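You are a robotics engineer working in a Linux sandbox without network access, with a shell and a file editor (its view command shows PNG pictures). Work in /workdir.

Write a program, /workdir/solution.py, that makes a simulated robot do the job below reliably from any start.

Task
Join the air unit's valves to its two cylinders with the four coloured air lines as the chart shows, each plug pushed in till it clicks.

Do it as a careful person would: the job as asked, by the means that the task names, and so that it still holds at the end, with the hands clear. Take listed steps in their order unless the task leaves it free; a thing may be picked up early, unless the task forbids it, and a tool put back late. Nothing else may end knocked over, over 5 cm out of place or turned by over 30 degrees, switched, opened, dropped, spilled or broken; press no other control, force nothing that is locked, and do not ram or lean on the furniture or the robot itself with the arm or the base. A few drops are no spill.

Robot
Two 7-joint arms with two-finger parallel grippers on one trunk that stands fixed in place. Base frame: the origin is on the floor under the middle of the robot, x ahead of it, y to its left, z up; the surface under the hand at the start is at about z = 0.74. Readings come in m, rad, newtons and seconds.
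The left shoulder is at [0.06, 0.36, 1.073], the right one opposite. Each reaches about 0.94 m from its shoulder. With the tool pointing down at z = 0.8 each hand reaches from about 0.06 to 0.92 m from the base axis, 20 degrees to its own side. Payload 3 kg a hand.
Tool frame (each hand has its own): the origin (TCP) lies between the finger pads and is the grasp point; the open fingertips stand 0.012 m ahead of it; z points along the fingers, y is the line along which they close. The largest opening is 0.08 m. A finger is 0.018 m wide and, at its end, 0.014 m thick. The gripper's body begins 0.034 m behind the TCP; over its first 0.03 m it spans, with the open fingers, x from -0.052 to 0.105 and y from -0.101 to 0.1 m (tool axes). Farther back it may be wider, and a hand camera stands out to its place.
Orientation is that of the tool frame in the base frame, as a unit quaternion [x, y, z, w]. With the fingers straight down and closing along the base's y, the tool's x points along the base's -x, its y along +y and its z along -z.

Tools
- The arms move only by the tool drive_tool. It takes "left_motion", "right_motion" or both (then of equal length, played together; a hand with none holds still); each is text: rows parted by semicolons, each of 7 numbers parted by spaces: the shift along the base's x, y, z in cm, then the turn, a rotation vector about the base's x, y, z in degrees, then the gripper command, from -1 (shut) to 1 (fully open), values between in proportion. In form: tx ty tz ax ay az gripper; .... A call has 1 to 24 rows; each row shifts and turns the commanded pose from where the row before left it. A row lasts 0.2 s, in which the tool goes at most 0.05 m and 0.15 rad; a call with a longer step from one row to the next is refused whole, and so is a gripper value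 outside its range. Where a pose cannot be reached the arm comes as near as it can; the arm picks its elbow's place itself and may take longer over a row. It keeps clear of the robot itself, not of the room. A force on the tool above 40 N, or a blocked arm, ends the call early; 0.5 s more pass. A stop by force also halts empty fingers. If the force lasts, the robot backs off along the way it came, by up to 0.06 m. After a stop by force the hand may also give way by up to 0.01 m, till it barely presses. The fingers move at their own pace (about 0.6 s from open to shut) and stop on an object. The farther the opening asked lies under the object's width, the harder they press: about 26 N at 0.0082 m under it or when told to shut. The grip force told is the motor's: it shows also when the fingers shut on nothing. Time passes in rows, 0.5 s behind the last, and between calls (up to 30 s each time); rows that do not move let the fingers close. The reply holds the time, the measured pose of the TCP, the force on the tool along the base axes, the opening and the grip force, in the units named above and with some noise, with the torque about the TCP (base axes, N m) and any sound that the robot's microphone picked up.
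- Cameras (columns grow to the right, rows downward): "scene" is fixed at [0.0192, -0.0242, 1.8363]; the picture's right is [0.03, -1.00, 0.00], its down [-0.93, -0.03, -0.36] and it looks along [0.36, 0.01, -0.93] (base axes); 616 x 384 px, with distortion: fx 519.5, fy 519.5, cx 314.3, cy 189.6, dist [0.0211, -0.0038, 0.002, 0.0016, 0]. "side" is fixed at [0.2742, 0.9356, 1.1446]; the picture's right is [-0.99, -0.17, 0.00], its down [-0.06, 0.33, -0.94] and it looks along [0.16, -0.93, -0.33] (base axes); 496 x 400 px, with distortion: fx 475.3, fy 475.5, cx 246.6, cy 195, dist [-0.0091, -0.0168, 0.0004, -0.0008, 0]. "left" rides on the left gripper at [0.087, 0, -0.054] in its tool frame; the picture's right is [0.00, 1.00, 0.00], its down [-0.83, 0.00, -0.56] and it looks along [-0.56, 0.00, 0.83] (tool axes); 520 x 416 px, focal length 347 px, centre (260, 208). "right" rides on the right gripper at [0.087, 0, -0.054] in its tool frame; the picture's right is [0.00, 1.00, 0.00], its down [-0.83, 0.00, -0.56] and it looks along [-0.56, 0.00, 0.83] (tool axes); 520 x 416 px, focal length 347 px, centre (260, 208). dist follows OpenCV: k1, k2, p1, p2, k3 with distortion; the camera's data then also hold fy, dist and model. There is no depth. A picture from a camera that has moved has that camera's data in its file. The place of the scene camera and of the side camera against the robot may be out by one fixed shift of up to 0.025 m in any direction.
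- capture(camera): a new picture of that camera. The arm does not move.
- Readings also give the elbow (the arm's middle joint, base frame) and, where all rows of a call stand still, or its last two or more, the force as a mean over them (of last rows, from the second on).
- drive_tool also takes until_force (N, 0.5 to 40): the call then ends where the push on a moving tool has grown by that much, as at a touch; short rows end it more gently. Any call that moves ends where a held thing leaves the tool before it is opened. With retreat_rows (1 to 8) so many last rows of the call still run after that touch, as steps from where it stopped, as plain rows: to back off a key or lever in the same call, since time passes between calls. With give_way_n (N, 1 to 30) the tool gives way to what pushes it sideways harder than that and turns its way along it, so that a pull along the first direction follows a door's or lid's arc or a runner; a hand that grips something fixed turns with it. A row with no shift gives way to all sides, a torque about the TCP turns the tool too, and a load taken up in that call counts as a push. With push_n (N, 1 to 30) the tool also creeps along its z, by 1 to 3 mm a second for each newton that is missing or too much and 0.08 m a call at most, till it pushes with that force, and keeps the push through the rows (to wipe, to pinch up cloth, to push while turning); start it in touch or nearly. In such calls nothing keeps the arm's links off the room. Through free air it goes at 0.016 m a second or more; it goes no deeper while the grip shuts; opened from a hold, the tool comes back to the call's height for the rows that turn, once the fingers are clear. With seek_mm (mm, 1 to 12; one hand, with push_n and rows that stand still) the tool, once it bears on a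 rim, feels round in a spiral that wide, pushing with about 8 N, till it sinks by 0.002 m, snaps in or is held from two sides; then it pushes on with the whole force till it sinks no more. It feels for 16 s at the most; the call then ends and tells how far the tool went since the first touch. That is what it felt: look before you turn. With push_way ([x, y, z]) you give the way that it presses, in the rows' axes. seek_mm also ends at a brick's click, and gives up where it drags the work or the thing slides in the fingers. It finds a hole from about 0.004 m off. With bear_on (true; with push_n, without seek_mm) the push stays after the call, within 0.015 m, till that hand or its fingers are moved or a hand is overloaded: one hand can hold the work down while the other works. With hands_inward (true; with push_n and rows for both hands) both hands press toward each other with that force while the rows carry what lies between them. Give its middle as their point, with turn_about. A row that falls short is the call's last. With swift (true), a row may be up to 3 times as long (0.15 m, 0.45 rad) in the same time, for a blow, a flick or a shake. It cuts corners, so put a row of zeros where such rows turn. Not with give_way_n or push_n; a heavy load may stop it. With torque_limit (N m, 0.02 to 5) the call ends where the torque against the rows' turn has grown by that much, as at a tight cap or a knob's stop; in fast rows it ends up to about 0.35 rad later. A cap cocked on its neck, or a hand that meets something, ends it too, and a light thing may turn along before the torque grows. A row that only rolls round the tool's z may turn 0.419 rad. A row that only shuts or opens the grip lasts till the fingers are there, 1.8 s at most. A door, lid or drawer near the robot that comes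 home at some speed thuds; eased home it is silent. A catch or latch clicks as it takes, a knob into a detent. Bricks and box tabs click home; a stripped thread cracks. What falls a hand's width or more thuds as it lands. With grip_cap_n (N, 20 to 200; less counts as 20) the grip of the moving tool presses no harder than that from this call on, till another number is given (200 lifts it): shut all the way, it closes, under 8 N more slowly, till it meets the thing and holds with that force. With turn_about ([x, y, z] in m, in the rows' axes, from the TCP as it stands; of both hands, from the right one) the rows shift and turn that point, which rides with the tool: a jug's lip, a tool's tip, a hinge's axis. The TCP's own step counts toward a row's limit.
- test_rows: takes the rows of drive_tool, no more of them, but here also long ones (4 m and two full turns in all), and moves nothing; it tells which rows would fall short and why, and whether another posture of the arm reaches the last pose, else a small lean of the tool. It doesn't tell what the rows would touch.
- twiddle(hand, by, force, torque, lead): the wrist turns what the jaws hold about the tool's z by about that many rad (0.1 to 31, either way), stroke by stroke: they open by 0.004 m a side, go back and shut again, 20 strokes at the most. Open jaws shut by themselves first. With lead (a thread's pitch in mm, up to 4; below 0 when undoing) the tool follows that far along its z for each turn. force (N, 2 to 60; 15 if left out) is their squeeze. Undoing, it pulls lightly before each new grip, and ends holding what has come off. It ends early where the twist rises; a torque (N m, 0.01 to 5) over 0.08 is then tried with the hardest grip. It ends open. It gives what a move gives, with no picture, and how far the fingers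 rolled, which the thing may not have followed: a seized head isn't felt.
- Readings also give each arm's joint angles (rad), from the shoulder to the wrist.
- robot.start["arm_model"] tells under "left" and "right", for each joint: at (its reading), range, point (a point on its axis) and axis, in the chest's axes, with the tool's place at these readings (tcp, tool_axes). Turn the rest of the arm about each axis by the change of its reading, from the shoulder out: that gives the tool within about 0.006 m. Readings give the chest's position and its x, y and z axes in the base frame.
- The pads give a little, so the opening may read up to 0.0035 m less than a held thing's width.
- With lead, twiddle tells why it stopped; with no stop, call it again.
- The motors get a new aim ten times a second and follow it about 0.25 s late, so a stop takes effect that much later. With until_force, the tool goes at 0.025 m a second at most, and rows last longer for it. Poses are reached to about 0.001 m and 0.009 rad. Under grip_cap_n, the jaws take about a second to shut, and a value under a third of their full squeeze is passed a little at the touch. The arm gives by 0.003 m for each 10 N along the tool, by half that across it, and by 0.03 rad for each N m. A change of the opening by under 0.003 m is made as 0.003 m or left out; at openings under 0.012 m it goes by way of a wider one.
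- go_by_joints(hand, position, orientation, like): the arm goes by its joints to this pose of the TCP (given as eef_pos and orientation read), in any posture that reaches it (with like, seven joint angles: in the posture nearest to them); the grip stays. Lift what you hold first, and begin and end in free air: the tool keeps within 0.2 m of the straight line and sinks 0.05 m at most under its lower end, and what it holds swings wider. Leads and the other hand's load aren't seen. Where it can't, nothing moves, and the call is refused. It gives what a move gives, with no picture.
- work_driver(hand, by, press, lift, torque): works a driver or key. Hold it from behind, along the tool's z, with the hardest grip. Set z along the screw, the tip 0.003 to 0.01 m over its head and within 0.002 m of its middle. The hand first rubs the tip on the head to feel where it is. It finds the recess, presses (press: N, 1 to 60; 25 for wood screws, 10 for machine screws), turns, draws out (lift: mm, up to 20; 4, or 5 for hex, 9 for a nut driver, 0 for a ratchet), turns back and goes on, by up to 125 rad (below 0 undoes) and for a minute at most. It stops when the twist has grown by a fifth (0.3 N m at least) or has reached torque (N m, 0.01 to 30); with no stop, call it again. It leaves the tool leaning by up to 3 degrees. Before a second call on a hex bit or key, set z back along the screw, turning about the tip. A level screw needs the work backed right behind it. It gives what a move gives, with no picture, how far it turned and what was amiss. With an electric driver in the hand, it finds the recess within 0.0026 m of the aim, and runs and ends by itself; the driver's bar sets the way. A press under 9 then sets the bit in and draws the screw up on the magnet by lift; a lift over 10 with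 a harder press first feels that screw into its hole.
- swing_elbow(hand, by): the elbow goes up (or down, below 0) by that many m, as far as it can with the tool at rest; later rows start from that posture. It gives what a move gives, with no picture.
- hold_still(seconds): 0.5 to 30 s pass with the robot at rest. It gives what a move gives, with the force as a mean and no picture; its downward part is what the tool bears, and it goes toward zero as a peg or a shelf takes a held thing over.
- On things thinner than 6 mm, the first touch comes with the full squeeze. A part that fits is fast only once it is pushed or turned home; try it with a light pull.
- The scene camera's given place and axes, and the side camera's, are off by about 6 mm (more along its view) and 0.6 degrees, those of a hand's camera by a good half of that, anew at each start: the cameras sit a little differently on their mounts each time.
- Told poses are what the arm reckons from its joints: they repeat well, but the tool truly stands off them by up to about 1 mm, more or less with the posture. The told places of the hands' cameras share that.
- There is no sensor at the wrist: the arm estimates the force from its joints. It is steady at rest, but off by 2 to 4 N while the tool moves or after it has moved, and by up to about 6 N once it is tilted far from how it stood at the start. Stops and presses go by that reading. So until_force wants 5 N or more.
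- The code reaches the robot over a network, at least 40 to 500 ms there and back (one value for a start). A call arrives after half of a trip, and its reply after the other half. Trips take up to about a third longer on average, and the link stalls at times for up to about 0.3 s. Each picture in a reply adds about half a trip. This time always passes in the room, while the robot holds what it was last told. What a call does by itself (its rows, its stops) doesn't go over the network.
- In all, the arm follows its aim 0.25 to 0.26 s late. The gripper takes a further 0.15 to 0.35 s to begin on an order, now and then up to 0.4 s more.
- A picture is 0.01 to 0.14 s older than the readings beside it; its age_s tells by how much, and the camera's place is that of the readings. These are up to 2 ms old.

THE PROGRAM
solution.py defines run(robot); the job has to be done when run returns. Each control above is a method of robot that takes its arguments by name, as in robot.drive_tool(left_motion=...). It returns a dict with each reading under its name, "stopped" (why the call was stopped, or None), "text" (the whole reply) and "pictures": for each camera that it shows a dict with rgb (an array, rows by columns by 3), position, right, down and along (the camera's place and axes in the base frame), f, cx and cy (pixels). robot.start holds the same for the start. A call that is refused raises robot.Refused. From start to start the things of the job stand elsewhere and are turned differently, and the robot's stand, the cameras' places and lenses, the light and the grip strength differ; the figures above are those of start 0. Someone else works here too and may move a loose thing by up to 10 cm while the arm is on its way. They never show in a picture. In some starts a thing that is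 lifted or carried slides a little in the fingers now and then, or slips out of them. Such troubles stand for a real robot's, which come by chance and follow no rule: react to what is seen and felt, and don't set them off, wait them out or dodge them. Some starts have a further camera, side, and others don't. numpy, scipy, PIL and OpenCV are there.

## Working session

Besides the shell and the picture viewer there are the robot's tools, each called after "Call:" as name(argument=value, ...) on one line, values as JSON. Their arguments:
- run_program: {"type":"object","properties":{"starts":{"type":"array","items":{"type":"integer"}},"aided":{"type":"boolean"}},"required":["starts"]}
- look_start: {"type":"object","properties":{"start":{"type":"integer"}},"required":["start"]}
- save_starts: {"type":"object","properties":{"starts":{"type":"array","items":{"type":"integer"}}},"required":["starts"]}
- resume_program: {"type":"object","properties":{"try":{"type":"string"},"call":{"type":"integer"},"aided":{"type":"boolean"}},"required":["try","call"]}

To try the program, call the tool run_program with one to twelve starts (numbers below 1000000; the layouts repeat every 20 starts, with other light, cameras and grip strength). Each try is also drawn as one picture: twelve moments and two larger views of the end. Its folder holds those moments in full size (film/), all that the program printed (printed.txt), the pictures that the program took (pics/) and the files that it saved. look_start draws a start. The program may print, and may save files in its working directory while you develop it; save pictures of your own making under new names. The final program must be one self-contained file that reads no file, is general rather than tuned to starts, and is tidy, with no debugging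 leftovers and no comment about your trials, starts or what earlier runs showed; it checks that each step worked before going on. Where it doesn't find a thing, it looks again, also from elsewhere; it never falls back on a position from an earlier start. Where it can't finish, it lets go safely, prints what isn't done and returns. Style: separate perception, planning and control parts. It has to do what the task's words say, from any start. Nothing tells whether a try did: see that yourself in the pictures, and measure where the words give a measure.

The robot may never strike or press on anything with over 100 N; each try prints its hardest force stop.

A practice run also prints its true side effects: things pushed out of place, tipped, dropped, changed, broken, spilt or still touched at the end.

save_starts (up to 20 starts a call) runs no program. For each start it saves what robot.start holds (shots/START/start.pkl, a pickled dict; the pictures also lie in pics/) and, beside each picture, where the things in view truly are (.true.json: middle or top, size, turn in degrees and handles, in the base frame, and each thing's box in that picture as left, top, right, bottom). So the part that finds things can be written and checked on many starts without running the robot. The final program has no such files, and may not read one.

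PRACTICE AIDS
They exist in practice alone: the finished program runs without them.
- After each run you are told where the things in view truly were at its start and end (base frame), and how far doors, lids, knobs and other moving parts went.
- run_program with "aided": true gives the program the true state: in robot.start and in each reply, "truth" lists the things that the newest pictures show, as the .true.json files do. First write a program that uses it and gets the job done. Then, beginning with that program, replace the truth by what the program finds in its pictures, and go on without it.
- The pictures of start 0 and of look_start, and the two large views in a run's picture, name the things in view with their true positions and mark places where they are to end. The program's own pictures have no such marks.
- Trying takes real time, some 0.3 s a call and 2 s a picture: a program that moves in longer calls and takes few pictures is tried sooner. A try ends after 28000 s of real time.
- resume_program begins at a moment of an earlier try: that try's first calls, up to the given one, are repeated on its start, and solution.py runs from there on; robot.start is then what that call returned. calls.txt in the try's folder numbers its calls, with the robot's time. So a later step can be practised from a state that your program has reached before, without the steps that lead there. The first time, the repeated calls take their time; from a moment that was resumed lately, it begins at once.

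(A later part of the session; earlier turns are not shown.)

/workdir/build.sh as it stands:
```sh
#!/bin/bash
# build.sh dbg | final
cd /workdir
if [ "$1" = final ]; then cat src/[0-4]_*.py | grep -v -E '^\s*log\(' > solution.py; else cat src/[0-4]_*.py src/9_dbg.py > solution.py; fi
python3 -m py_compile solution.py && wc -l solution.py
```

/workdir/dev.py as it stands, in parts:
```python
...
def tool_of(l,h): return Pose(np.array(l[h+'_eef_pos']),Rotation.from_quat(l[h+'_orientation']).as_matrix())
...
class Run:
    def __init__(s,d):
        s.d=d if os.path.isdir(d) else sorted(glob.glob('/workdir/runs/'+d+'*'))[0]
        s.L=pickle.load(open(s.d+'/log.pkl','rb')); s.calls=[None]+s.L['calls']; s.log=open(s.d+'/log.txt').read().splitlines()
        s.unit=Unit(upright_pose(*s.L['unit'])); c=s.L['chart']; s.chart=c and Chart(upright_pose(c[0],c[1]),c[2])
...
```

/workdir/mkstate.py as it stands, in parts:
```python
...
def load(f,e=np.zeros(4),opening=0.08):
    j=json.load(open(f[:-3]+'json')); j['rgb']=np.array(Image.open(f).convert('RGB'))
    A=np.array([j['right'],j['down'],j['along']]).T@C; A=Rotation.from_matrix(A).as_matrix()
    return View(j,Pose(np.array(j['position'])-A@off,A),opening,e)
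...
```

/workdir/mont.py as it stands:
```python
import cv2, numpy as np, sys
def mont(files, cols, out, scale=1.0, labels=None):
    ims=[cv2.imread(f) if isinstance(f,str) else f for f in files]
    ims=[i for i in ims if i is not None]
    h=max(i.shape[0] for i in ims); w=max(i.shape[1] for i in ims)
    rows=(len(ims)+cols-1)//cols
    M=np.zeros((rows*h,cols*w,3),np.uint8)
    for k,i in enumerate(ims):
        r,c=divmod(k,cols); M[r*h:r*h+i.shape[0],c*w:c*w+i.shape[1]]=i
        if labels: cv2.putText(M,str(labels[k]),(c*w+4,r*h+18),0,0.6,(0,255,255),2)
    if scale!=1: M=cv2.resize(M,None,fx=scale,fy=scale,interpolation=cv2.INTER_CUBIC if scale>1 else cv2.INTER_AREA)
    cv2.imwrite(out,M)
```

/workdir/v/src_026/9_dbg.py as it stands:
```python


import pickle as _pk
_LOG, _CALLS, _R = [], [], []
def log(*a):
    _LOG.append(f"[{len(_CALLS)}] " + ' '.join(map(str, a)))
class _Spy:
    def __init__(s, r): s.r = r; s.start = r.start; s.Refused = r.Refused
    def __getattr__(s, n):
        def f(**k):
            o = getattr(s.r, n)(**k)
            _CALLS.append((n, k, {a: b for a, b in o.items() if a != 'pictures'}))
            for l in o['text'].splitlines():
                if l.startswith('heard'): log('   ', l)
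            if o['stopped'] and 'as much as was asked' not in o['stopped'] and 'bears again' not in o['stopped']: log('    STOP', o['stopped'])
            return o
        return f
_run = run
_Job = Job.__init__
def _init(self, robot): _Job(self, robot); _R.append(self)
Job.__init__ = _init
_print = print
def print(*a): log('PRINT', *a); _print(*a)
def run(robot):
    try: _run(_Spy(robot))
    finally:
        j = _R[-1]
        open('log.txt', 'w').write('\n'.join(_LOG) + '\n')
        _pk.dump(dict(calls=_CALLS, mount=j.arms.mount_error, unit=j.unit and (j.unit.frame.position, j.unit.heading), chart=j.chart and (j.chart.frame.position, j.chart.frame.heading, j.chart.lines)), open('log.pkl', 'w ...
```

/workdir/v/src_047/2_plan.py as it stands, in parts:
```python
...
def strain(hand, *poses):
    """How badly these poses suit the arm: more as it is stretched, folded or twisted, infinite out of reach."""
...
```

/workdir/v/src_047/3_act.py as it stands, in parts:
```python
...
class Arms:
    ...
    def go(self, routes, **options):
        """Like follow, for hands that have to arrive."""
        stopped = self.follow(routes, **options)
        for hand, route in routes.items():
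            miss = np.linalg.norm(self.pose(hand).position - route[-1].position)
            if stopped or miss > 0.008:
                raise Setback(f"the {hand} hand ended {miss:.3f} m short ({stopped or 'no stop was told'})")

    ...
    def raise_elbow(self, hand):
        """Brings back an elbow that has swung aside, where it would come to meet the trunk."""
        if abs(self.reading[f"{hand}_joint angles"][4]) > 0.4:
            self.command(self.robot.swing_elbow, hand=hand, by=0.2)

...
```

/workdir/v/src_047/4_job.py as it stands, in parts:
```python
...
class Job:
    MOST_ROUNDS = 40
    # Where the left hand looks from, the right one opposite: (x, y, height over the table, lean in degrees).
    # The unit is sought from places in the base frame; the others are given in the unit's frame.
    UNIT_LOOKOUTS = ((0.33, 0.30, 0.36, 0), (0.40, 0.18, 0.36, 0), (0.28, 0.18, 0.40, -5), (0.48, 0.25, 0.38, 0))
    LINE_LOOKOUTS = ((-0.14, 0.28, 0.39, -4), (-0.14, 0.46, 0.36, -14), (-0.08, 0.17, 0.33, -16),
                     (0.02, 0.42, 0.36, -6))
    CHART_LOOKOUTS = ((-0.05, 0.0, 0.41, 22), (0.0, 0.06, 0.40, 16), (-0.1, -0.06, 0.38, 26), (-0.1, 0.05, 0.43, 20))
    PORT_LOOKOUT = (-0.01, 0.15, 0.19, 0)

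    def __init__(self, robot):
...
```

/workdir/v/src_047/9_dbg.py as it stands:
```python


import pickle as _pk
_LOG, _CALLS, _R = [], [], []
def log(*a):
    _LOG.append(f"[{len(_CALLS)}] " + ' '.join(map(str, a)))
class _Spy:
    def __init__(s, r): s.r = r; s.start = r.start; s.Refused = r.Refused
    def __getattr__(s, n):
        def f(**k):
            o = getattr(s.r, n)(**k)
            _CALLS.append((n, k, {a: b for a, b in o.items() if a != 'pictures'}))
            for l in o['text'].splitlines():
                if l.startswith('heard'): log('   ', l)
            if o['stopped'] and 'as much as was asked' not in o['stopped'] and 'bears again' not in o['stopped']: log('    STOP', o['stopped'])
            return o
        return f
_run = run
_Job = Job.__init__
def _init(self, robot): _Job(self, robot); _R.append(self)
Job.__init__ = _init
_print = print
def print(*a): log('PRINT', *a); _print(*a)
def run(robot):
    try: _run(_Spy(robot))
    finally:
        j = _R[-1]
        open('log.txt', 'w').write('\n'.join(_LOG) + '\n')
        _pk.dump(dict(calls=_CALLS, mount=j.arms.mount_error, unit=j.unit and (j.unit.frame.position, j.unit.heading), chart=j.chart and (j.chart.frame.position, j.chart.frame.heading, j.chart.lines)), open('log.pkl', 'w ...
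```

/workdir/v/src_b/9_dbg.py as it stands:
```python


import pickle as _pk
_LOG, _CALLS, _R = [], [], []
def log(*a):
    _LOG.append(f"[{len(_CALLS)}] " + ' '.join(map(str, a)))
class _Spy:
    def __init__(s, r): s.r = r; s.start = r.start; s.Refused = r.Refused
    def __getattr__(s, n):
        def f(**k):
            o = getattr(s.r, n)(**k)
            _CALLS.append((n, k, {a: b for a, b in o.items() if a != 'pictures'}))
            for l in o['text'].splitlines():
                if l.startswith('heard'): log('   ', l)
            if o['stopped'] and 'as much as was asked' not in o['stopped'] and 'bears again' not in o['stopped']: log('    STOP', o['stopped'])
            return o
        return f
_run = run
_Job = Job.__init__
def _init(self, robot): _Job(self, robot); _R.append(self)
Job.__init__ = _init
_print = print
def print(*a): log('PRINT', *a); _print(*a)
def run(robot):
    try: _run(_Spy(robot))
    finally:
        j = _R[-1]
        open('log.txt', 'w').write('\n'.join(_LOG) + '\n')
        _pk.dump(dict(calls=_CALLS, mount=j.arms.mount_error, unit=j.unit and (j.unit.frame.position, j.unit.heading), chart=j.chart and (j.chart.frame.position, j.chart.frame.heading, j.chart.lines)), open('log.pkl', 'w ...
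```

```bash
cd /workdir; python3 - <<'E'
from dev import *
R=Run('048_start442')
for n in (229,235):
    print(R.calls[n][1].get('right_motion','')[:300]); print('\n'.join(l for l in R.calls[n][2]['text'].splitlines() if not l.startswith(('left','chest','truly')))[:900]); print()
# all short endings in all recorded runs
for d in sorted(glob.glob('runs/0[2-4]*_start*')):
    if not os.path.exists(d+'/log.txt'): continue
    for l in open(d+'/log.txt'):
        if 'no stop was told' in l:
            n=int(l[1:l.index(']')]); R=Run(d); h='left' if 'left hand' in l else 'right'; r=R.calls[n][2]; p=tool_of(r,h)
            print(d[5:],n,h,p.position.round(3),round(np.degrees(p.heading)),round(np.degrees(p.lean)),np.round(r[h+'_joint angles'],2),l.split('ended')[1][:9], 'strain',round(strain(h,p),2))
E
```

```text
-0.0022 2.3730 -2.5919 0.0543 -0.9092 6.8337 0.0000; -0.0022 2.3730 -2.5919 0.1621 -0.8963 6.8337 0.0000; -0.0022 2.3730 -2.5919 0.2676 -0.8706 6.8337 0.0000; -0.0022 2.3730 -2.5919 0.3693 -0.8326 6.8337 0.0000; -0.0022 2.3730 -2.5919 0.4657 -0.7827 6.8337 0.0000; -0.0022 2.3730 -2.5919 0.5556 -0.72
time: 550.3
right_eef_pos: [0.3039, -0.13, 0.8454]
right_orientation: [-0.611, 0.79, 0.032, 0.042]
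right_contact_force: [-0.3, 0.1, 2.4]
right_mean force: [-0.02, 0.26, 1.59]
right_wrist_torque: [0.1, -0.2, -0.03]
right_opening: 0.0397
right_finger_force: 0.0
right_joint angles: [1.834, -0.202, -1.293, 2.948, -0.613, 0.211, -0.18]
right_elbow: [0.147, -0.3791, 1.3867]
right joints allow a turn about the tool's z of: [2.618, -1.047]

0.0000 0.0000 1.9971 0.0000 0.0000 0.0000 -1.0000; 0.0000 0.0000 1.9971 0.0000 0.0000 0.0000 -1.0000; 0.0000 0.0000 1.9971 0.0000 0.0000 0.0000 -1.0000; 0.7959 0.0018 0.0000 -0.0153 0.0210 -6.8119 -1.0000; 0.7959 0.0018 0.0000 -0.0127 0.0226 -6.8119 -1.0000; 0.7959 0.0018 0.0000 -0.0099 0.0240 -6.81
time: 559.9
right_eef_pos: [0.3002, -0.1306, 0.8106]
right_orientation: [-0.609, 0.792, 0.032, 0.044]
right_contact_force: [-0.8, 0.2, -0.1]
right_wrist_torque: [0.1, -0.18, -0.1]
right_opening: 0.0125
right_finger_force: 41.8
right_joint angles: [2.334, -0.445, -1.941, 2.829, -1.36, 0.333, 0.368]
right_elbow: [0.2281, -0.4251, 1.3449]
right hand out of reach, approached as far as the arm can: row 3 (row 3: the arm would meet the robot's body; short by 0.004 m and 0.0 rad)
right joints allow a turn about the tool's z of: [0.873, -4.014]

021_start205 299 left [0.418 0.07  0.789] 0 10 [ 0.87  0.36 -0.21  2.57 -0.38  0.1   1.04]  0.011 m  strain 0.71
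021_start207 100 left [0.56  0.217 0.787] 0 4 [ 0.25  0.45  0.02  2.35 -0.11  0.27  0.37]  0.009 m  strain 0.85
021_start209 140 left [0.352 0.132 0.846] 68 5 [ 0.25 -0.    0.42  2.79 -0.23  0.39  2.07]  0.067 m  strain 1.97
021_start212 177 left [ 0.406 -0.08   0.788] 0 8 [-1.07 -1.08  2.04  2.11  1.3   0.8   0.18]  0.012 m  strain 0.92
022_start220 142 right [ 0.301 -0.227  0.921] -55 3 [-1.96  0.81  2.28  3.04 -0.86  0.91  2.08]  0.079 m  strain 1.42
022_start238 158 left [0.26  0.262 0.968] -104 -4 [ 1.49 -1.72 -1.06  3.03 -1.1   1.84 -0.42]  0.183 m  strain inf
022_start238 172 left [0.244 0.109 0.811] -92 0 [ 2.7  -0.11 -1.93  2.95 -0.58  0.18 -0.26]  0.035 m  strain 0.46
022_start252 90 left [0.308 0.102 0.845] 60 6 [ 0.38 -0.03  0.43  2.83 -0.25  0.38  2.09]  0.066 m  strain 1.97
043_start405 258 right [0.342 0.228 0.882] -9 5 [ 2.13  1.13 -1.26  1.74  1.1   1.16  0.72]  0.072 m  strain 1.12
043_start405 269 right [0.344 0.248 0.869] -11 5 [ 2.08  1.16 -1.22  1.67  1.1   1.15  0.77]  0.048 m  strain 1.16
043_start405 308 right [0.233 0.138 0.911] 81 -1 [ 2.58  0.96 -1.45  2.19  1.09  1.15 -0.87]  0.124 m  strain 0.89
043_start405 319 right [0.232 0.14  0.906] 81 -1 [ 2.56  0.92 -1.41  2.19  1.05  1.11 -0.85]  0.116 m  strain 0.89
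043_start405 330 right [0.232 0.145 0.906] 81 -1 [ 2.56  0.92 -1.4   2.18  1.06  1.11 -0.86]  0.115 m  strain 0.9
043_start405 341 right [0.23  0.152 0.898] 84 -1 [ 2.53  0.92 -1.37  2.16  1.07  1.1  -0.9 ]  0.102 m  strain 0.91
043_start414 169 left [ 0.252 -0.028  0.883] -88 4 [ 2.74  1.19 -1.57  2.54  1.44  1.24 -1.33]  0.072 m  strain 0.66
043_start414 181 left [ 0.251 -0.028  0.882] -88 5 [ 2.74  1.19 -1.56  2.55  1.44  1.24 -1.33]  0.072 m  strain 0.66
048_start442 235 right [ 0.3   -0.131  0.811] 75 6 [ 2.33 -0.44 -1.94  2.83 -1.36  0.33  0.37]  0.088 m  strain 0.46
```

```bash
cd /workdir; ./build.sh final; awk 'length>120' solution.py; python3 -m pyflakes solution.py 2>&1 | head; python3 - <<'E'
import ast,re
s=open('solution.py').read(); t=ast.parse(s)
names=set()
for n in ast.walk(t):
    if isinstance(n,(ast.FunctionDef,ast.ClassDef)): names.add(n.name)
    if isinstance(n,ast.Name) and isinstance(n.ctx,ast.Store): names.add(n.id)
    if isinstance(n,ast.alias): names.add(n.asname or n.name)
    if isinstance(n,ast.arg): names.add(n.arg)
print([n for n in names if len(re.findall(r'\b'+re.escape(n)+r'\b',s))<2])
for f in ast.walk(t):
    if isinstance(f,ast.FunctionDef):
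        st={n.id for n in ast.walk(f) if isinstance(n,ast.Name) and isinstance(n.ctx,ast.Store)}|{a.arg for a in f.args.args}
        ld={n.id for n in ast.walk(f) if isinstance(n,ast.Name) and isinstance(n.ctx,ast.Load)}
        u=st-ld-{'_','self'}
        if u: print(f.name,u)
print([l for l in s.splitlines() if re.search(r'log\(|truth|open\(|pickle|start ?\d|trial|debug',l)])
E
md5sum solution.py; diff <(cat v/final_b.py) solution.py | grep -c '^[<>]'
```

```text
1616 solution.py
python3.13: No module named pyflakes
['run']
[]
96b9b3691d00b9d3530d66c090403618  solution.py
329
```

Call:
run_program(starts=[600,601,602,603,604,605,606,607,608,609,610,611])

```text
start 600: the program ran to its end; ended at 513 s after 222 calls; force stops 0; side effects: none; picture: runs/049_start600/film.png
truly, at the start (base frame, m): blue air line middle [0.473, -0.372, 0.743]; blue tube plug middle [0.556, -0.321, 0.747], turned -71.0 degrees; blue tube plug middle [0.57, -0.362, 0.747], turned -71.0 degrees; red air line middle [0.525, 0.463, 0.743]; red tube plug middle [0.617, 0.428, 0.747], turned -124.0 degrees; red tube plug middle [0.592, 0.392, 0.747], turned -124.0 degrees; yellow air line middle [0.363, 0.3, 0.743]; yellow tube plug middle [0.453, 0.338, 0.747], turned -80.0 degrees; yellow tube plug middle [0.461, 0.295, 0.747], turned -80.0 degrees; green air line middle [0.295, -0.468, 0.743]; green tube plug middle [0.381, -0.423, 0.747], turned -75.0 degrees; green tube plug middle [0.392, -0.465, 0.747], turned -75.0 degrees; air line chart middle [0.668, -0.044, 0.875], turned -100.0 degrees; levelling foot middle [0.858, -0.421, 0.775], turned -87.0 degrees
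truly, at the end (base frame, m): blue air line middle [0.341, 0.081, 0.761]; blue tube plug middle [0.432, 0.118, 0.782], turned -90.0 degrees; blue tube plug middle [0.431, 0.047, 0.782], turned -90.0 degrees; red air line middle [0.347, 0.097, 0.766]; red tube plug middle [0.432, 0.186, 0.782], turned -90.0 degrees; red tube plug middle [0.431, 0.009, 0.782], turned -90.0 degrees; yellow air line middle [0.347, -0.117, 0.766]; yellow tube plug middle [0.431, -0.029, 0.782], turned -90.0 degrees; yellow tube plug middle [0.431, -0.206, 0.782], turned -90.0 degrees; green air line middle [0.34, -0.102, 0.761]; green tube plug middle [0.431, -0.067, 0.782], turned -90.0 degrees; green tube plug middle [0.431, -0.138, 0.782], turned -90.0 degrees
All four lines are joined as the chart shows.

start 601: the program ran to its end; ended at 502 s after 216 calls; force stops 0; side effects: none; picture: runs/049_start601/film.png
truly, at the start (base frame, m): blue air line middle [0.526, -0.3, 0.743]; blue tube plug middle [0.624, -0.323, 0.747], turned -125.0 degrees; blue tube plug middle [0.599, -0.359, 0.747], turned -125.0 degrees; red air line middle [0.564, 0.349, 0.743]; red tube plug middle [0.658, 0.375, 0.747], turned -88.0 degrees; red tube plug middle [0.66, 0.331, 0.747], turned -88.0 degrees; yellow air line middle [0.38, 0.331, 0.743]; yellow tube plug middle [0.477, 0.34, 0.747], turned -98.0 degrees; yellow tube plug middle [0.471, 0.296, 0.747], turned -98.0 degrees; green air line middle [0.322, -0.455, 0.743]; green tube plug middle [0.403, -0.401, 0.747], turned -69.0 degrees; green tube plug middle [0.419, -0.442, 0.747], turned -69.0 degrees; air line chart middle [0.768, 0.031, 0.875], turned -102.0 degrees
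truly, at the end (base frame, m): blue air line middle [0.392, 0.069, 0.761]; blue tube plug middle [0.482, 0.118, 0.782], turned -90.0 degrees; blue tube plug middle [0.482, 0.047, 0.782], turned -90.0 degrees; red air line middle [0.397, 0.097, 0.766]; red tube plug middle [0.482, 0.186, 0.782], turned -90.0 degrees; red tube plug middle [0.481, 0.009, 0.782], turned -90.0 degrees; yellow air line middle [0.397, -0.117, 0.766]; yellow tube plug middle [0.481, -0.029, 0.782], turned -90.0 degrees; yellow tube plug middle [0.481, -0.206, 0.782], turned -90.0 degrees; green air line middle [0.39, -0.102, 0.761]; green tube plug middle [0.481, -0.067, 0.782], turned -90.0 degrees; green tube plug middle [0.481, -0.138, 0.782], turned -90.0 degrees
All four lines are joined as the chart shows.

start 602: the program ran to its end; ended at 493 s after 219 calls; force stops 0; side effects: none; picture: runs/049_start602/film.png
truly, at the start (base frame, m): blue air line middle [0.273, -0.245, 0.743]; blue tube plug middle [0.364, -0.28, 0.747], turned -124.0 degrees; blue tube plug middle [0.34, -0.316, 0.747], turned -124.0 degrees; red air line middle [0.471, 0.348, 0.743]; red tube plug middle [0.569, 0.346, 0.747], turned -104.0 degrees; red tube plug middle [0.558, 0.303, 0.747], turned -104.0 degrees; yellow air line middle [0.375, 0.26, 0.743]; yellow tube plug middle [0.469, 0.234, 0.747], turned -118.0 degrees; yellow tube plug middle [0.449, 0.195, 0.747], turned -118.0 degrees; green air line middle [0.294, -0.447, 0.743]; green tube plug middle [0.384, -0.484, 0.747], turned -126.0 degrees; green tube plug middle [0.358, -0.52, 0.747], turned -126.0 degrees; air line chart middle [0.741, -0.07, 0.875], turned -81.0 degrees
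truly, at the end (base frame, m): blue air line middle [0.34, -0.019, 0.761]; blue tube plug middle [0.431, 0.018, 0.782], turned -90.0 degrees; blue tube plug middle [0.431, -0.053, 0.782], turned -90.0 degrees; red air line middle [0.347, -0.003, 0.766]; red tube plug middle [0.431, 0.086, 0.782], turned -90.0 degrees; red tube plug middle [0.431, -0.091, 0.782], turned -90.0 degrees; yellow air line middle [0.347, -0.217, 0.766]; yellow tube plug middle [0.431, -0.129, 0.782], turned -90.0 degrees; yellow tube plug middle [0.431, -0.306, 0.782], turned -89.0 degrees; green air line middle [0.34, -0.201, 0.761]; green tube plug middle [0.431, -0.167, 0.782], turned -90.0 degrees; green tube plug middle [0.431, -0.238, 0.782], turned -89.0 degrees
All four lines are joined as the chart shows.

start 603: the program ran to its end; ended at 482 s after 214 calls; force stops 0; side effects: none; picture: runs/049_start603/film.png
truly, at the start (base frame, m): blue air line middle [0.601, -0.263, 0.743]; blue tube plug middle [0.692, -0.228, 0.747], turned -82.0 degrees; blue tube plug middle [0.699, -0.271, 0.747], turned -82.0 degrees; red air line middle [0.598, 0.38, 0.743]; red tube plug middle [0.677, 0.439, 0.747], turned -66.0 degrees; red tube plug middle [0.694, 0.399, 0.747], turned -66.0 degrees; yellow air line middle [0.377, 0.24, 0.743]; yellow tube plug middle [0.467, 0.277, 0.747], turned -81.0 degrees; yellow tube plug middle [0.474, 0.234, 0.747], turned -81.0 degrees; green air line middle [0.443, -0.371, 0.743]; green tube plug middle [0.533, -0.335, 0.747], turned -81.0 degrees; green tube plug middle [0.54, -0.378, 0.747], turned -81.0 degrees
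truly, at the end (base frame, m): blue air line middle [0.441, 0.131, 0.761]; blue tube plug middle [0.532, 0.168, 0.782], turned -90.0 degrees; blue tube plug middle [0.532, 0.097, 0.782], turned -90.0 degrees; red air line middle [0.447, 0.147, 0.766]; red tube plug middle [0.532, 0.236, 0.782], turned -90.0 degrees; red tube plug middle [0.532, 0.059, 0.782], turned -90.0 degrees; yellow air line middle [0.447, -0.067, 0.766]; yellow tube plug middle [0.531, 0.021, 0.782], turned -90.0 degrees; yellow tube plug middle [0.531, -0.156, 0.782], turned -90.0 degrees; green air line middle [0.44, -0.051, 0.761]; green tube plug middle [0.531, -0.017, 0.782], turned -90.0 degrees; green tube plug middle [0.531, -0.088, 0.782], turned -90.0 degrees
All four lines are joined as the chart shows.

start 604: the program ran to its end; ended at 488 s after 219 calls; force stops 0; side effects: none; picture: runs/049_start604/film.png
truly, at the start (base frame, m): blue air line middle [0.578, -0.239, 0.743]; blue tube plug middle [0.679, -0.234, 0.747], turned -112.0 degrees; blue tube plug middle [0.663, -0.275, 0.747], turned -112.0 degrees; red air line middle [0.609, 0.319, 0.743]; red tube plug middle [0.689, 0.361, 0.747], turned -62.0 degrees; red tube plug middle [0.71, 0.322, 0.747], turned -62.0 degrees; yellow air line middle [0.409, 0.393, 0.743]; yellow tube plug middle [0.502, 0.361, 0.747], turned -122.0 degrees; yellow tube plug middle [0.478, 0.324, 0.747], turned -122.0 degrees; green air line middle [0.439, -0.384, 0.743]; green tube plug middle [0.527, -0.34, 0.747], turned -77.0 degrees; green tube plug middle [0.537, -0.383, 0.747], turned -77.0 degrees
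truly, at the end (base frame, m): blue air line middle [0.46, 0.147, 0.764]; blue tube plug middle [0.532, 0.168, 0.782], turned -90.0 degrees; blue tube plug middle [0.532, 0.097, 0.782], turned -90.0 degrees; red air line middle [0.45, 0.153, 0.761]; red tube plug middle [0.532, 0.236, 0.782], turned -90.0 degrees; red tube plug middle [0.532, 0.059, 0.782], turned -90.0 degrees; yellow air line middle [0.448, -0.068, 0.765]; yellow tube plug middle [0.531, 0.021, 0.782], turned -90.0 degrees; yellow tube plug middle [0.531, -0.156, 0.782], turned -90.0 degrees; green air line middle [0.441, -0.052, 0.76]; green tube plug middle [0.531, -0.017, 0.782], turned -90.0 degrees; green tube plug middle [0.531, -0.088, 0.782], turned -90.0 degrees
All four lines are joined as the chart shows.

start 605: the program ran to its end; ended at 490 s after 216 calls; force stops 0; side effects: none; picture: runs/049_start605/film.png
truly, at the start (base frame, m): blue air line middle [0.509, -0.15, 0.746]; blue tube plug middle [0.605, -0.125, 0.747], turned -93.0 degrees; blue tube plug middle [0.603, -0.169, 0.747], turned -93.0 degrees; red air line middle [0.415, 0.501, 0.743]; red tube plug middle [0.496, 0.555, 0.747], turned -69.0 degrees; red tube plug middle [0.512, 0.514, 0.747], turned -69.0 degrees; yellow air line middle [0.312, 0.431, 0.743]; yellow tube plug middle [0.409, 0.442, 0.747], turned -96.0 degrees; yellow tube plug middle [0.404, 0.398, 0.747], turned -96.0 degrees; green air line middle [0.501, -0.325, 0.743]; green tube plug middle [0.579, -0.266, 0.747], turned -66.0 degrees; green tube plug middle [0.597, -0.307, 0.747], turned -66.0 degrees; air line chart middle [0.742, 0.121, 0.875], turned -93.0 degrees
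truly, at the end (base frame, m): blue air line middle [0.341, 0.176, 0.762]; blue tube plug middle [0.432, 0.218, 0.782], turned -90.0 degrees; blue tube plug middle [0.432, 0.147, 0.782], turned -90.0 degrees; red air line middle [0.347, 0.198, 0.768]; red tube plug middle [0.432, 0.286, 0.782], turned -90.0 degrees; red tube plug middle [0.431, 0.109, 0.782], turned -90.0 degrees; yellow air line middle [0.347, -0.018, 0.766]; yellow tube plug middle [0.432, 0.071, 0.782], turned -90.0 degrees; yellow tube plug middle [0.431, -0.106, 0.782], turned -90.0 degrees; green air line middle [0.34, -0.002, 0.761]; green tube plug middle [0.432, 0.033, 0.782], turned -90.0 degrees; green tube plug middle [0.431, -0.038, 0.782], turned -90.0 degrees
All four lines are joined as the chart shows.

start 606: the program ran to its end; ended at 604 s after 264 calls; force stops 0; side effects: none; picture: runs/049_start606/film.png
truly, at the start (base frame, m): blue air line middle [0.454, -0.204, 0.743]; blue tube plug middle [0.548, -0.229, 0.747], turned -118.0 degrees; blue tube plug middle [0.528, -0.268, 0.747], turned -118.0 degrees; red air line middle [0.515, 0.421, 0.743]; red tube plug middle [0.578, 0.495, 0.747], turned -53.0 degrees; red tube plug middle [0.605, 0.46, 0.747], turned -53.0 degrees; yellow air line middle [0.665, 0.351, 0.743]; yellow tube plug middle [0.763, 0.35, 0.747], turned -103.0 degrees; yellow tube plug middle [0.753, 0.307, 0.747], turned -103.0 degrees; green air line middle [0.622, -0.291, 0.743]; green tube plug middle [0.716, -0.267, 0.747], turned -89.0 degrees; green tube plug middle [0.717, -0.31, 0.747], turned -89.0 degrees; air line chart middle [0.876, -0.005, 0.875], turned -98.0 degrees
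truly, at the end (base frame, m): blue air line middle [0.491, 0.134, 0.761]; blue tube plug middle [0.582, 0.168, 0.782], turned -90.0 degrees; blue tube plug middle [0.582, 0.097, 0.782], turned -90.0 degrees; red air line middle [0.498, 0.144, 0.766]; red tube plug middle [0.582, 0.236, 0.782], turned -90.0 degrees; red tube plug middle [0.582, 0.059, 0.782], turned -90.0 degrees; yellow air line middle [0.497, -0.067, 0.766]; yellow tube plug middle [0.581, 0.021, 0.782], turned -90.0 degrees; yellow tube plug middle [0.581, -0.156, 0.782], turned -90.0 degrees; green air line middle [0.491, -0.057, 0.761]; green tube plug middle [0.581, -0.017, 0.782], turned -90.0 degrees; green tube plug middle [0.581, -0.088, 0.782], turned -90.0 degrees
Setback: the red plug has slid between the fingers
Setback: the red plug has slid between the fingers
All four lines are joined as the chart shows.

start 607: the program ran to its end; ended at 568 s after 243 calls; force stops 0; side effects: none; picture: runs/049_start607/film.png
truly, at the start (base frame, m): blue air line middle [0.485, -0.19, 0.743]; blue tube plug middle [0.58, -0.21, 0.747], turned -115.0 degrees; blue tube plug middle [0.562, -0.25, 0.747], turned -115.0 degrees; red air line middle [0.628, 0.495, 0.743]; red tube plug middle [0.726, 0.498, 0.747], turned -102.0 degrees; red tube plug middle [0.717, 0.454, 0.747], turned -102.0 degrees; yellow air line middle [0.611, 0.367, 0.743]; yellow tube plug middle [0.693, 0.403, 0.747], turned -64.0 degrees; yellow tube plug middle [0.712, 0.364, 0.747], turned -64.0 degrees; green air line middle [0.632, -0.362, 0.743]; green tube plug middle [0.696, -0.288, 0.747], turned -54.0 degrees; green tube plug middle [0.722, -0.324, 0.747], turned -54.0 degrees
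truly, at the end (base frame, m): blue air line middle [0.49, 0.181, 0.76]; blue tube plug middle [0.581, 0.218, 0.782], turned -90.0 degrees; blue tube plug middle [0.582, 0.147, 0.782], turned -90.0 degrees; red air line middle [0.497, 0.197, 0.765]; red tube plug middle [0.582, 0.286, 0.782], turned -90.0 degrees; red tube plug middle [0.581, 0.109, 0.782], turned -90.0 degrees; yellow air line middle [0.5, -0.008, 0.766]; yellow tube plug middle [0.582, 0.071, 0.782], turned -90.0 degrees; yellow tube plug middle [0.581, -0.106, 0.782], turned -90.0 degrees; green air line middle [0.49, -0.002, 0.761]; green tube plug middle [0.581, 0.033, 0.782], turned -90.0 degrees; green tube plug middle [0.581, -0.038, 0.782], turned -90.0 degrees
Setback: the yellow plug has slid between the fingers
All four lines are joined as the chart shows.

start 608: the program ran to its end; ended at 477 s after 217 calls; force stops 0; side effects: none; picture: runs/049_start608/film.png
truly, at the start (base frame, m): blue air line middle [0.314, -0.205, 0.743]; blue tube plug middle [0.41, -0.222, 0.747], turned -113.0 degrees; blue tube plug middle [0.392, -0.262, 0.747], turned -113.0 degrees; red air line middle [0.498, 0.465, 0.743]; red tube plug middle [0.595, 0.479, 0.747], turned -95.0 degrees; red tube plug middle [0.591, 0.435, 0.747], turned -95.0 degrees; yellow air line middle [0.554, 0.358, 0.743]; yellow tube plug middle [0.652, 0.361, 0.747], turned -101.0 degrees; yellow tube plug middle [0.644, 0.318, 0.747], turned -101.0 degrees; green air line middle [0.406, -0.357, 0.743]; green tube plug middle [0.503, -0.369, 0.747], turned -110.0 degrees; green tube plug middle [0.487, -0.411, 0.747], turned -110.0 degrees; air line chart middle [0.771, -0.076, 0.875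], turned -89.0 degrees; levelling foot middle [0.908, -0.371, 0.775], turned -87.0 degrees
truly, at the end (base frame, m): blue air line middle [0.391, 0.131, 0.761]; blue tube plug middle [0.482, 0.168, 0.782], turned -90.0 degrees; blue tube plug middle [0.482, 0.097, 0.782], turned -90.0 degrees; red air line middle [0.397, 0.148, 0.766]; red tube plug middle [0.482, 0.236, 0.782], turned -90.0 degrees; red tube plug middle [0.481, 0.059, 0.782], turned -90.0 degrees; yellow air line middle [0.397, -0.067, 0.765]; yellow tube plug middle [0.481, 0.021, 0.782], turned -90.0 degrees; yellow tube plug middle [0.481, -0.156, 0.782], turned -90.0 degrees; green air line middle [0.39, -0.05, 0.76]; green tube plug middle [0.481, -0.017, 0.782], turned -90.0 degrees; green tube plug middle [0.481, -0.088, 0.782], turned -90.0 degrees
All four lines are joined as the chart shows.

start 609: the program ran to its end; ended at 504 s after 217 calls; force stops 0; side effects: none; picture: runs/049_start609/film.png
truly, at the start (base frame, m): blue air line middle [0.507, -0.405, 0.743]; blue tube plug middle [0.593, -0.376, 0.747], turned -71.0 degrees; blue tube plug middle [0.607, -0.417, 0.747], turned -71.0 degrees; red air line middle [0.569, 0.289, 0.743]; red tube plug middle [0.655, 0.327, 0.747], turned -80.0 degrees; red tube plug middle [0.663, 0.283, 0.747], turned -80.0 degrees; yellow air line middle [0.406, 0.298, 0.743]; yellow tube plug middle [0.504, 0.29, 0.747], turned -108.0 degrees; yellow tube plug middle [0.49, 0.248, 0.747], turned -108.0 degrees; green air line middle [0.379, -0.485, 0.743]; green tube plug middle [0.466, -0.439, 0.747], turned -76.0 degrees; green tube plug middle [0.477, -0.482, 0.747], turned -76.0 degrees; air line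 chart middle [0.714, -0.094, 0.875], turned -96.0 degrees
truly, at the end (base frame, m): blue air line middle [0.392, 0.045, 0.76]; blue tube plug middle [0.481, 0.068, 0.782], turned -90.0 degrees; blue tube plug middle [0.481, -0.003, 0.782], turned -90.0 degrees; red air line middle [0.399, 0.048, 0.765]; red tube plug middle [0.481, 0.136, 0.782], turned -90.0 degrees; red tube plug middle [0.481, -0.041, 0.782], turned -90.0 degrees; yellow air line middle [0.397, -0.166, 0.766]; yellow tube plug middle [0.481, -0.079, 0.782], turned -90.0 degrees; yellow tube plug middle [0.481, -0.256, 0.782], turned -90.0 degrees; green air line middle [0.39, -0.151, 0.761]; green tube plug middle [0.481, -0.117, 0.782], turned -90.0 degrees; green tube plug middle [0.481, -0.188, 0.782], turned -90.0 degrees
All four lines are joined as the chart shows.

start 610: the program ran to its end; ended at 581 s after 235 calls; force stops 0; side effects: none; picture: runs/049_start610/film.png
truly, at the start (base frame, m): blue air line middle [0.472, -0.33, 0.743]; blue tube plug middle [0.568, -0.312, 0.747], turned -93.0 degrees; blue tube plug middle [0.566, -0.356, 0.747], turned -92.0 degrees; red air line middle [0.661, 0.412, 0.743]; red tube plug middle [0.752, 0.376, 0.747], turned -125.0 degrees; red tube plug middle [0.727, 0.339, 0.747], turned -125.0 degrees; yellow air line middle [0.555, 0.361, 0.743]; yellow tube plug middle [0.653, 0.353, 0.747], turned -108.0 degrees; yellow tube plug middle [0.64, 0.311, 0.747], turned -107.0 degrees; green air line middle [0.403, -0.407, 0.743]; green tube plug middle [0.496, -0.378, 0.747], turned -86.0 degrees; green tube plug middle [0.499, -0.421, 0.747], turned -86.0 degrees; air line chart middle [0.803, -0.106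, 0.875], turned -91.0 degrees
truly, at the end (base frame, m): blue air line middle [0.491, 0.081, 0.761]; blue tube plug middle [0.581, 0.118, 0.782], turned -90.0 degrees; blue tube plug middle [0.581, 0.047, 0.782], turned -90.0 degrees; red air line middle [0.497, 0.097, 0.765]; red tube plug middle [0.581, 0.186, 0.781], turned -91.0 degrees; red tube plug middle [0.581, 0.009, 0.782], turned -90.0 degrees; yellow air line middle [0.497, -0.116, 0.765]; yellow tube plug middle [0.581, -0.029, 0.782], turned -90.0 degrees; yellow tube plug middle [0.581, -0.206, 0.782], turned -90.0 degrees; green air line middle [0.491, -0.101, 0.761]; green tube plug middle [0.581, -0.067, 0.782], turned -90.0 degrees; green tube plug middle [0.581, -0.138, 0.782], turned -90.0 degrees
Setback: the left hand ended 0.078 m short (stopped in row 6 (left hand): the held thing left the tool; the commanded pose is now the measured one)
All four lines are joined as the chart shows.

start 611: the program ran to its end; ended at 489 s after 215 calls; force stops 0; side effects: none; picture: runs/049_start611/film.png
truly, at the start (base frame, m): blue air line middle [0.588, -0.282, 0.743]; blue tube plug middle [0.665, -0.222, 0.747], turned -65.0 degrees; blue tube plug middle [0.683, -0.262, 0.747], turned -65.0 degrees; red air line middle [0.542, 0.417, 0.743]; red tube plug middle [0.624, 0.471, 0.747], turned -70.0 degrees; red tube plug middle [0.639, 0.429, 0.747], turned -69.0 degrees; yellow air line middle [0.463, 0.372, 0.744]; yellow tube plug middle [0.561, 0.375, 0.747], turned -101.0 degrees; yellow tube plug middle [0.551, 0.329, 0.747], turned -103.0 degrees; green air line middle [0.55, -0.382, 0.743]; green tube plug middle [0.648, -0.38, 0.747], turned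 -102.0 degrees; green tube plug middle [0.639, -0.423, 0.747], turned -102.0 degrees
truly, at the end (base frame, m): blue air line middle [0.44, 0.131, 0.761]; blue tube plug middle [0.532, 0.168, 0.782], turned -90.0 degrees; blue tube plug middle [0.532, 0.097, 0.782], turned -90.0 degrees; red air line middle [0.447, 0.147, 0.766]; red tube plug middle [0.532, 0.236, 0.782], turned -90.0 degrees; red tube plug middle [0.531, 0.059, 0.782], turned -90.0 degrees; yellow air line middle [0.448, -0.068, 0.766]; yellow tube plug middle [0.531, 0.021, 0.782], turned -90.0 degrees; yellow tube plug middle [0.531, -0.156, 0.782], turned -90.0 degrees; green air line middle [0.44, -0.052, 0.76]; green tube plug middle [0.531, -0.017, 0.782], turned -90.0 degrees; green tube plug middle [0.531, -0.088, 0.782], turned -90.0 degrees
All four lines are joined as the chart shows.
```

```bash
cd /workdir; cp solution.py v/final_c.py; cp -r src v/src_c; ls runs/049_start606 | head; head -5 runs/049_start606/calls.txt | cut -c1-200; cat mkstate.py | head -40
```

```text
calls.txt
film
film.png
pics
printed.txt
solution.py
1 0.1 s capture
2 0.5 s capture
3 2.9 s drive_tool
4 3.1 s capture
5 4.1 s capture
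"""mkstate.py RUNDIR : rebuilds log.pkl (mount, unit, chart) from the pictures of a final-build run"""
from dev import *
import sys
R=Run('runs/022_start220'); p=R.picture(1); T=tool_of(R.reading(3) if 0 else R.calls[3][2],'left'); p=R.picture(4)
C=np.array([p['right'],p['down'],p['along']])@T.axes; off=T.to_local(p['position'])
def load(f,e=np.zeros(4),opening=0.08):
    j=json.load(open(f[:-3]+'json')); j['rgb']=np.array(Image.open(f).convert('RGB'))
    A=np.array([j['right'],j['down'],j['along']]).T@C; A=Rotation.from_matrix(A).as_matrix()
    return View(j,Pose(np.array(j['position'])-A@off,A),opening,e)
if __name__=='__main__':
    d=sys.argv[1]; P=lambda n:d+'/pics/'+n+'.png'
    E={'left':find_mount_error([load(P('001_left')),load(P('004_left'))]),'right':find_mount_error([load(P('002_right')),load(P('005_right'))])}
    u=find_unit([load(P('004_left'),E['left']),load(P('005_right'),E['right'])]); V=[load(P('008_left'),E['left']),load(P('009_right'),E['right'])]
    u=refine_unit(u,V,0.012)[0]; u=steadied_depth(refine_unit(u,V,0.004)[0],V); c=read_chart(load(P('011_left'),E['left']),u.table)
    pickle.dump(dict(mount=E,unit=(u.frame.position,u.heading),chart=(c.frame.position,c.frame.heading,c.lines)),open(d+'/log.pkl','wb')); print(E,u.frame.position,c.lines)
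```

View /workdir/runs/049_start606/film.png

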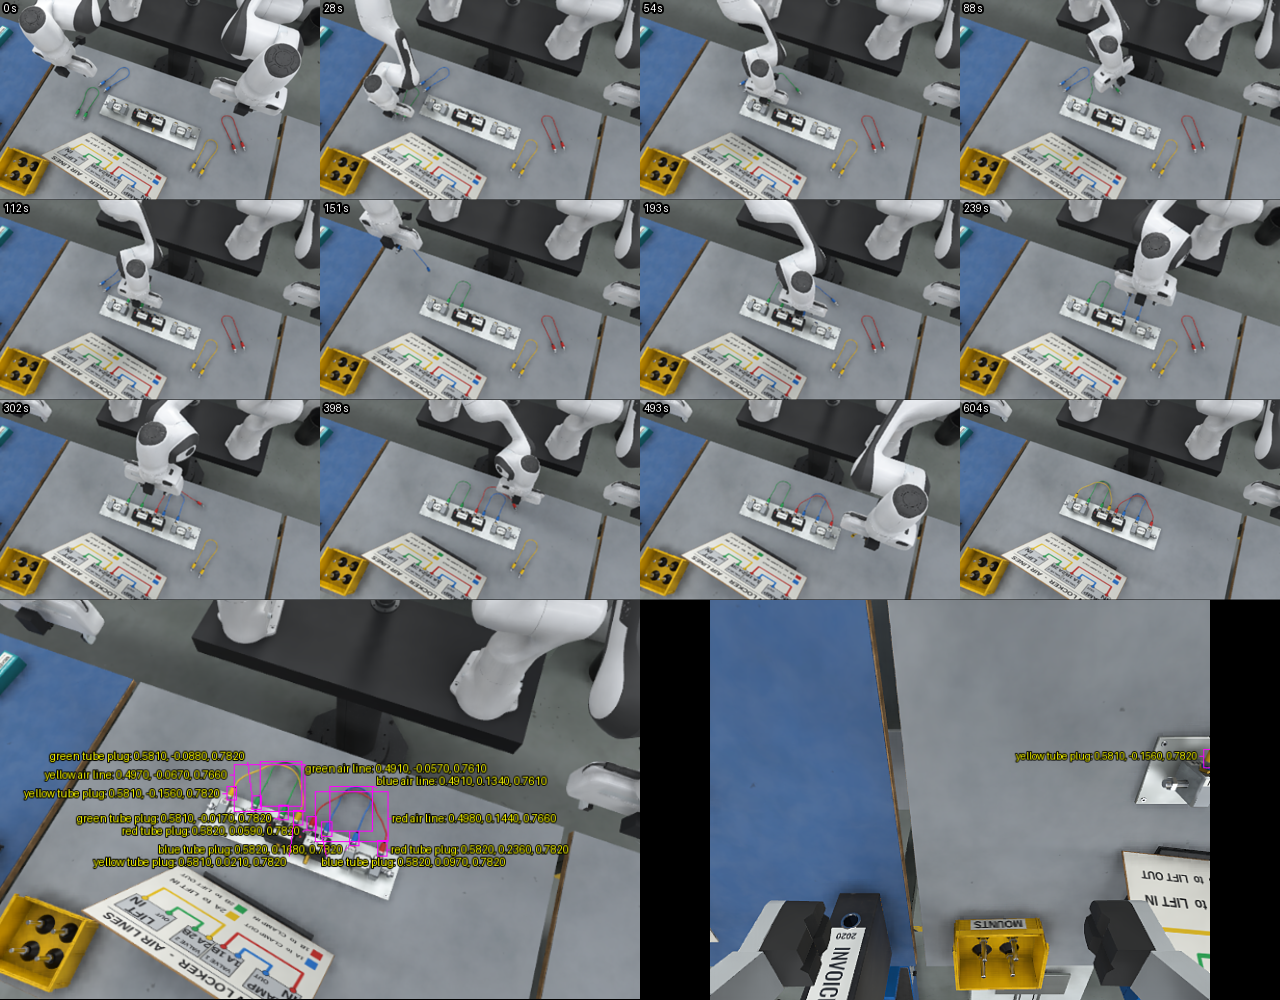

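```bash
cd /workdir; python3 - <<'E'
import glob,json,os,numpy as np
from mont import mont
F=[];L=[]
for s in (606,607):
    for f in sorted(glob.glob(f'runs/049_start{s}/pics/*.png'),key=lambda f:int(os.path.basename(f).split('_')[0])):
        j=json.load(open(f[:-3]+'json'))
        if 'position' in j and 0.835<j['position'][2]<0.875 and ('left' in f or 'right' in f): F.append(f);L.append(f'{s} '+os.path.basename(f)[:-4])
print(len(F)); mont(F,5,'v/m.png',0.6,L)
E
```

```text
19
```

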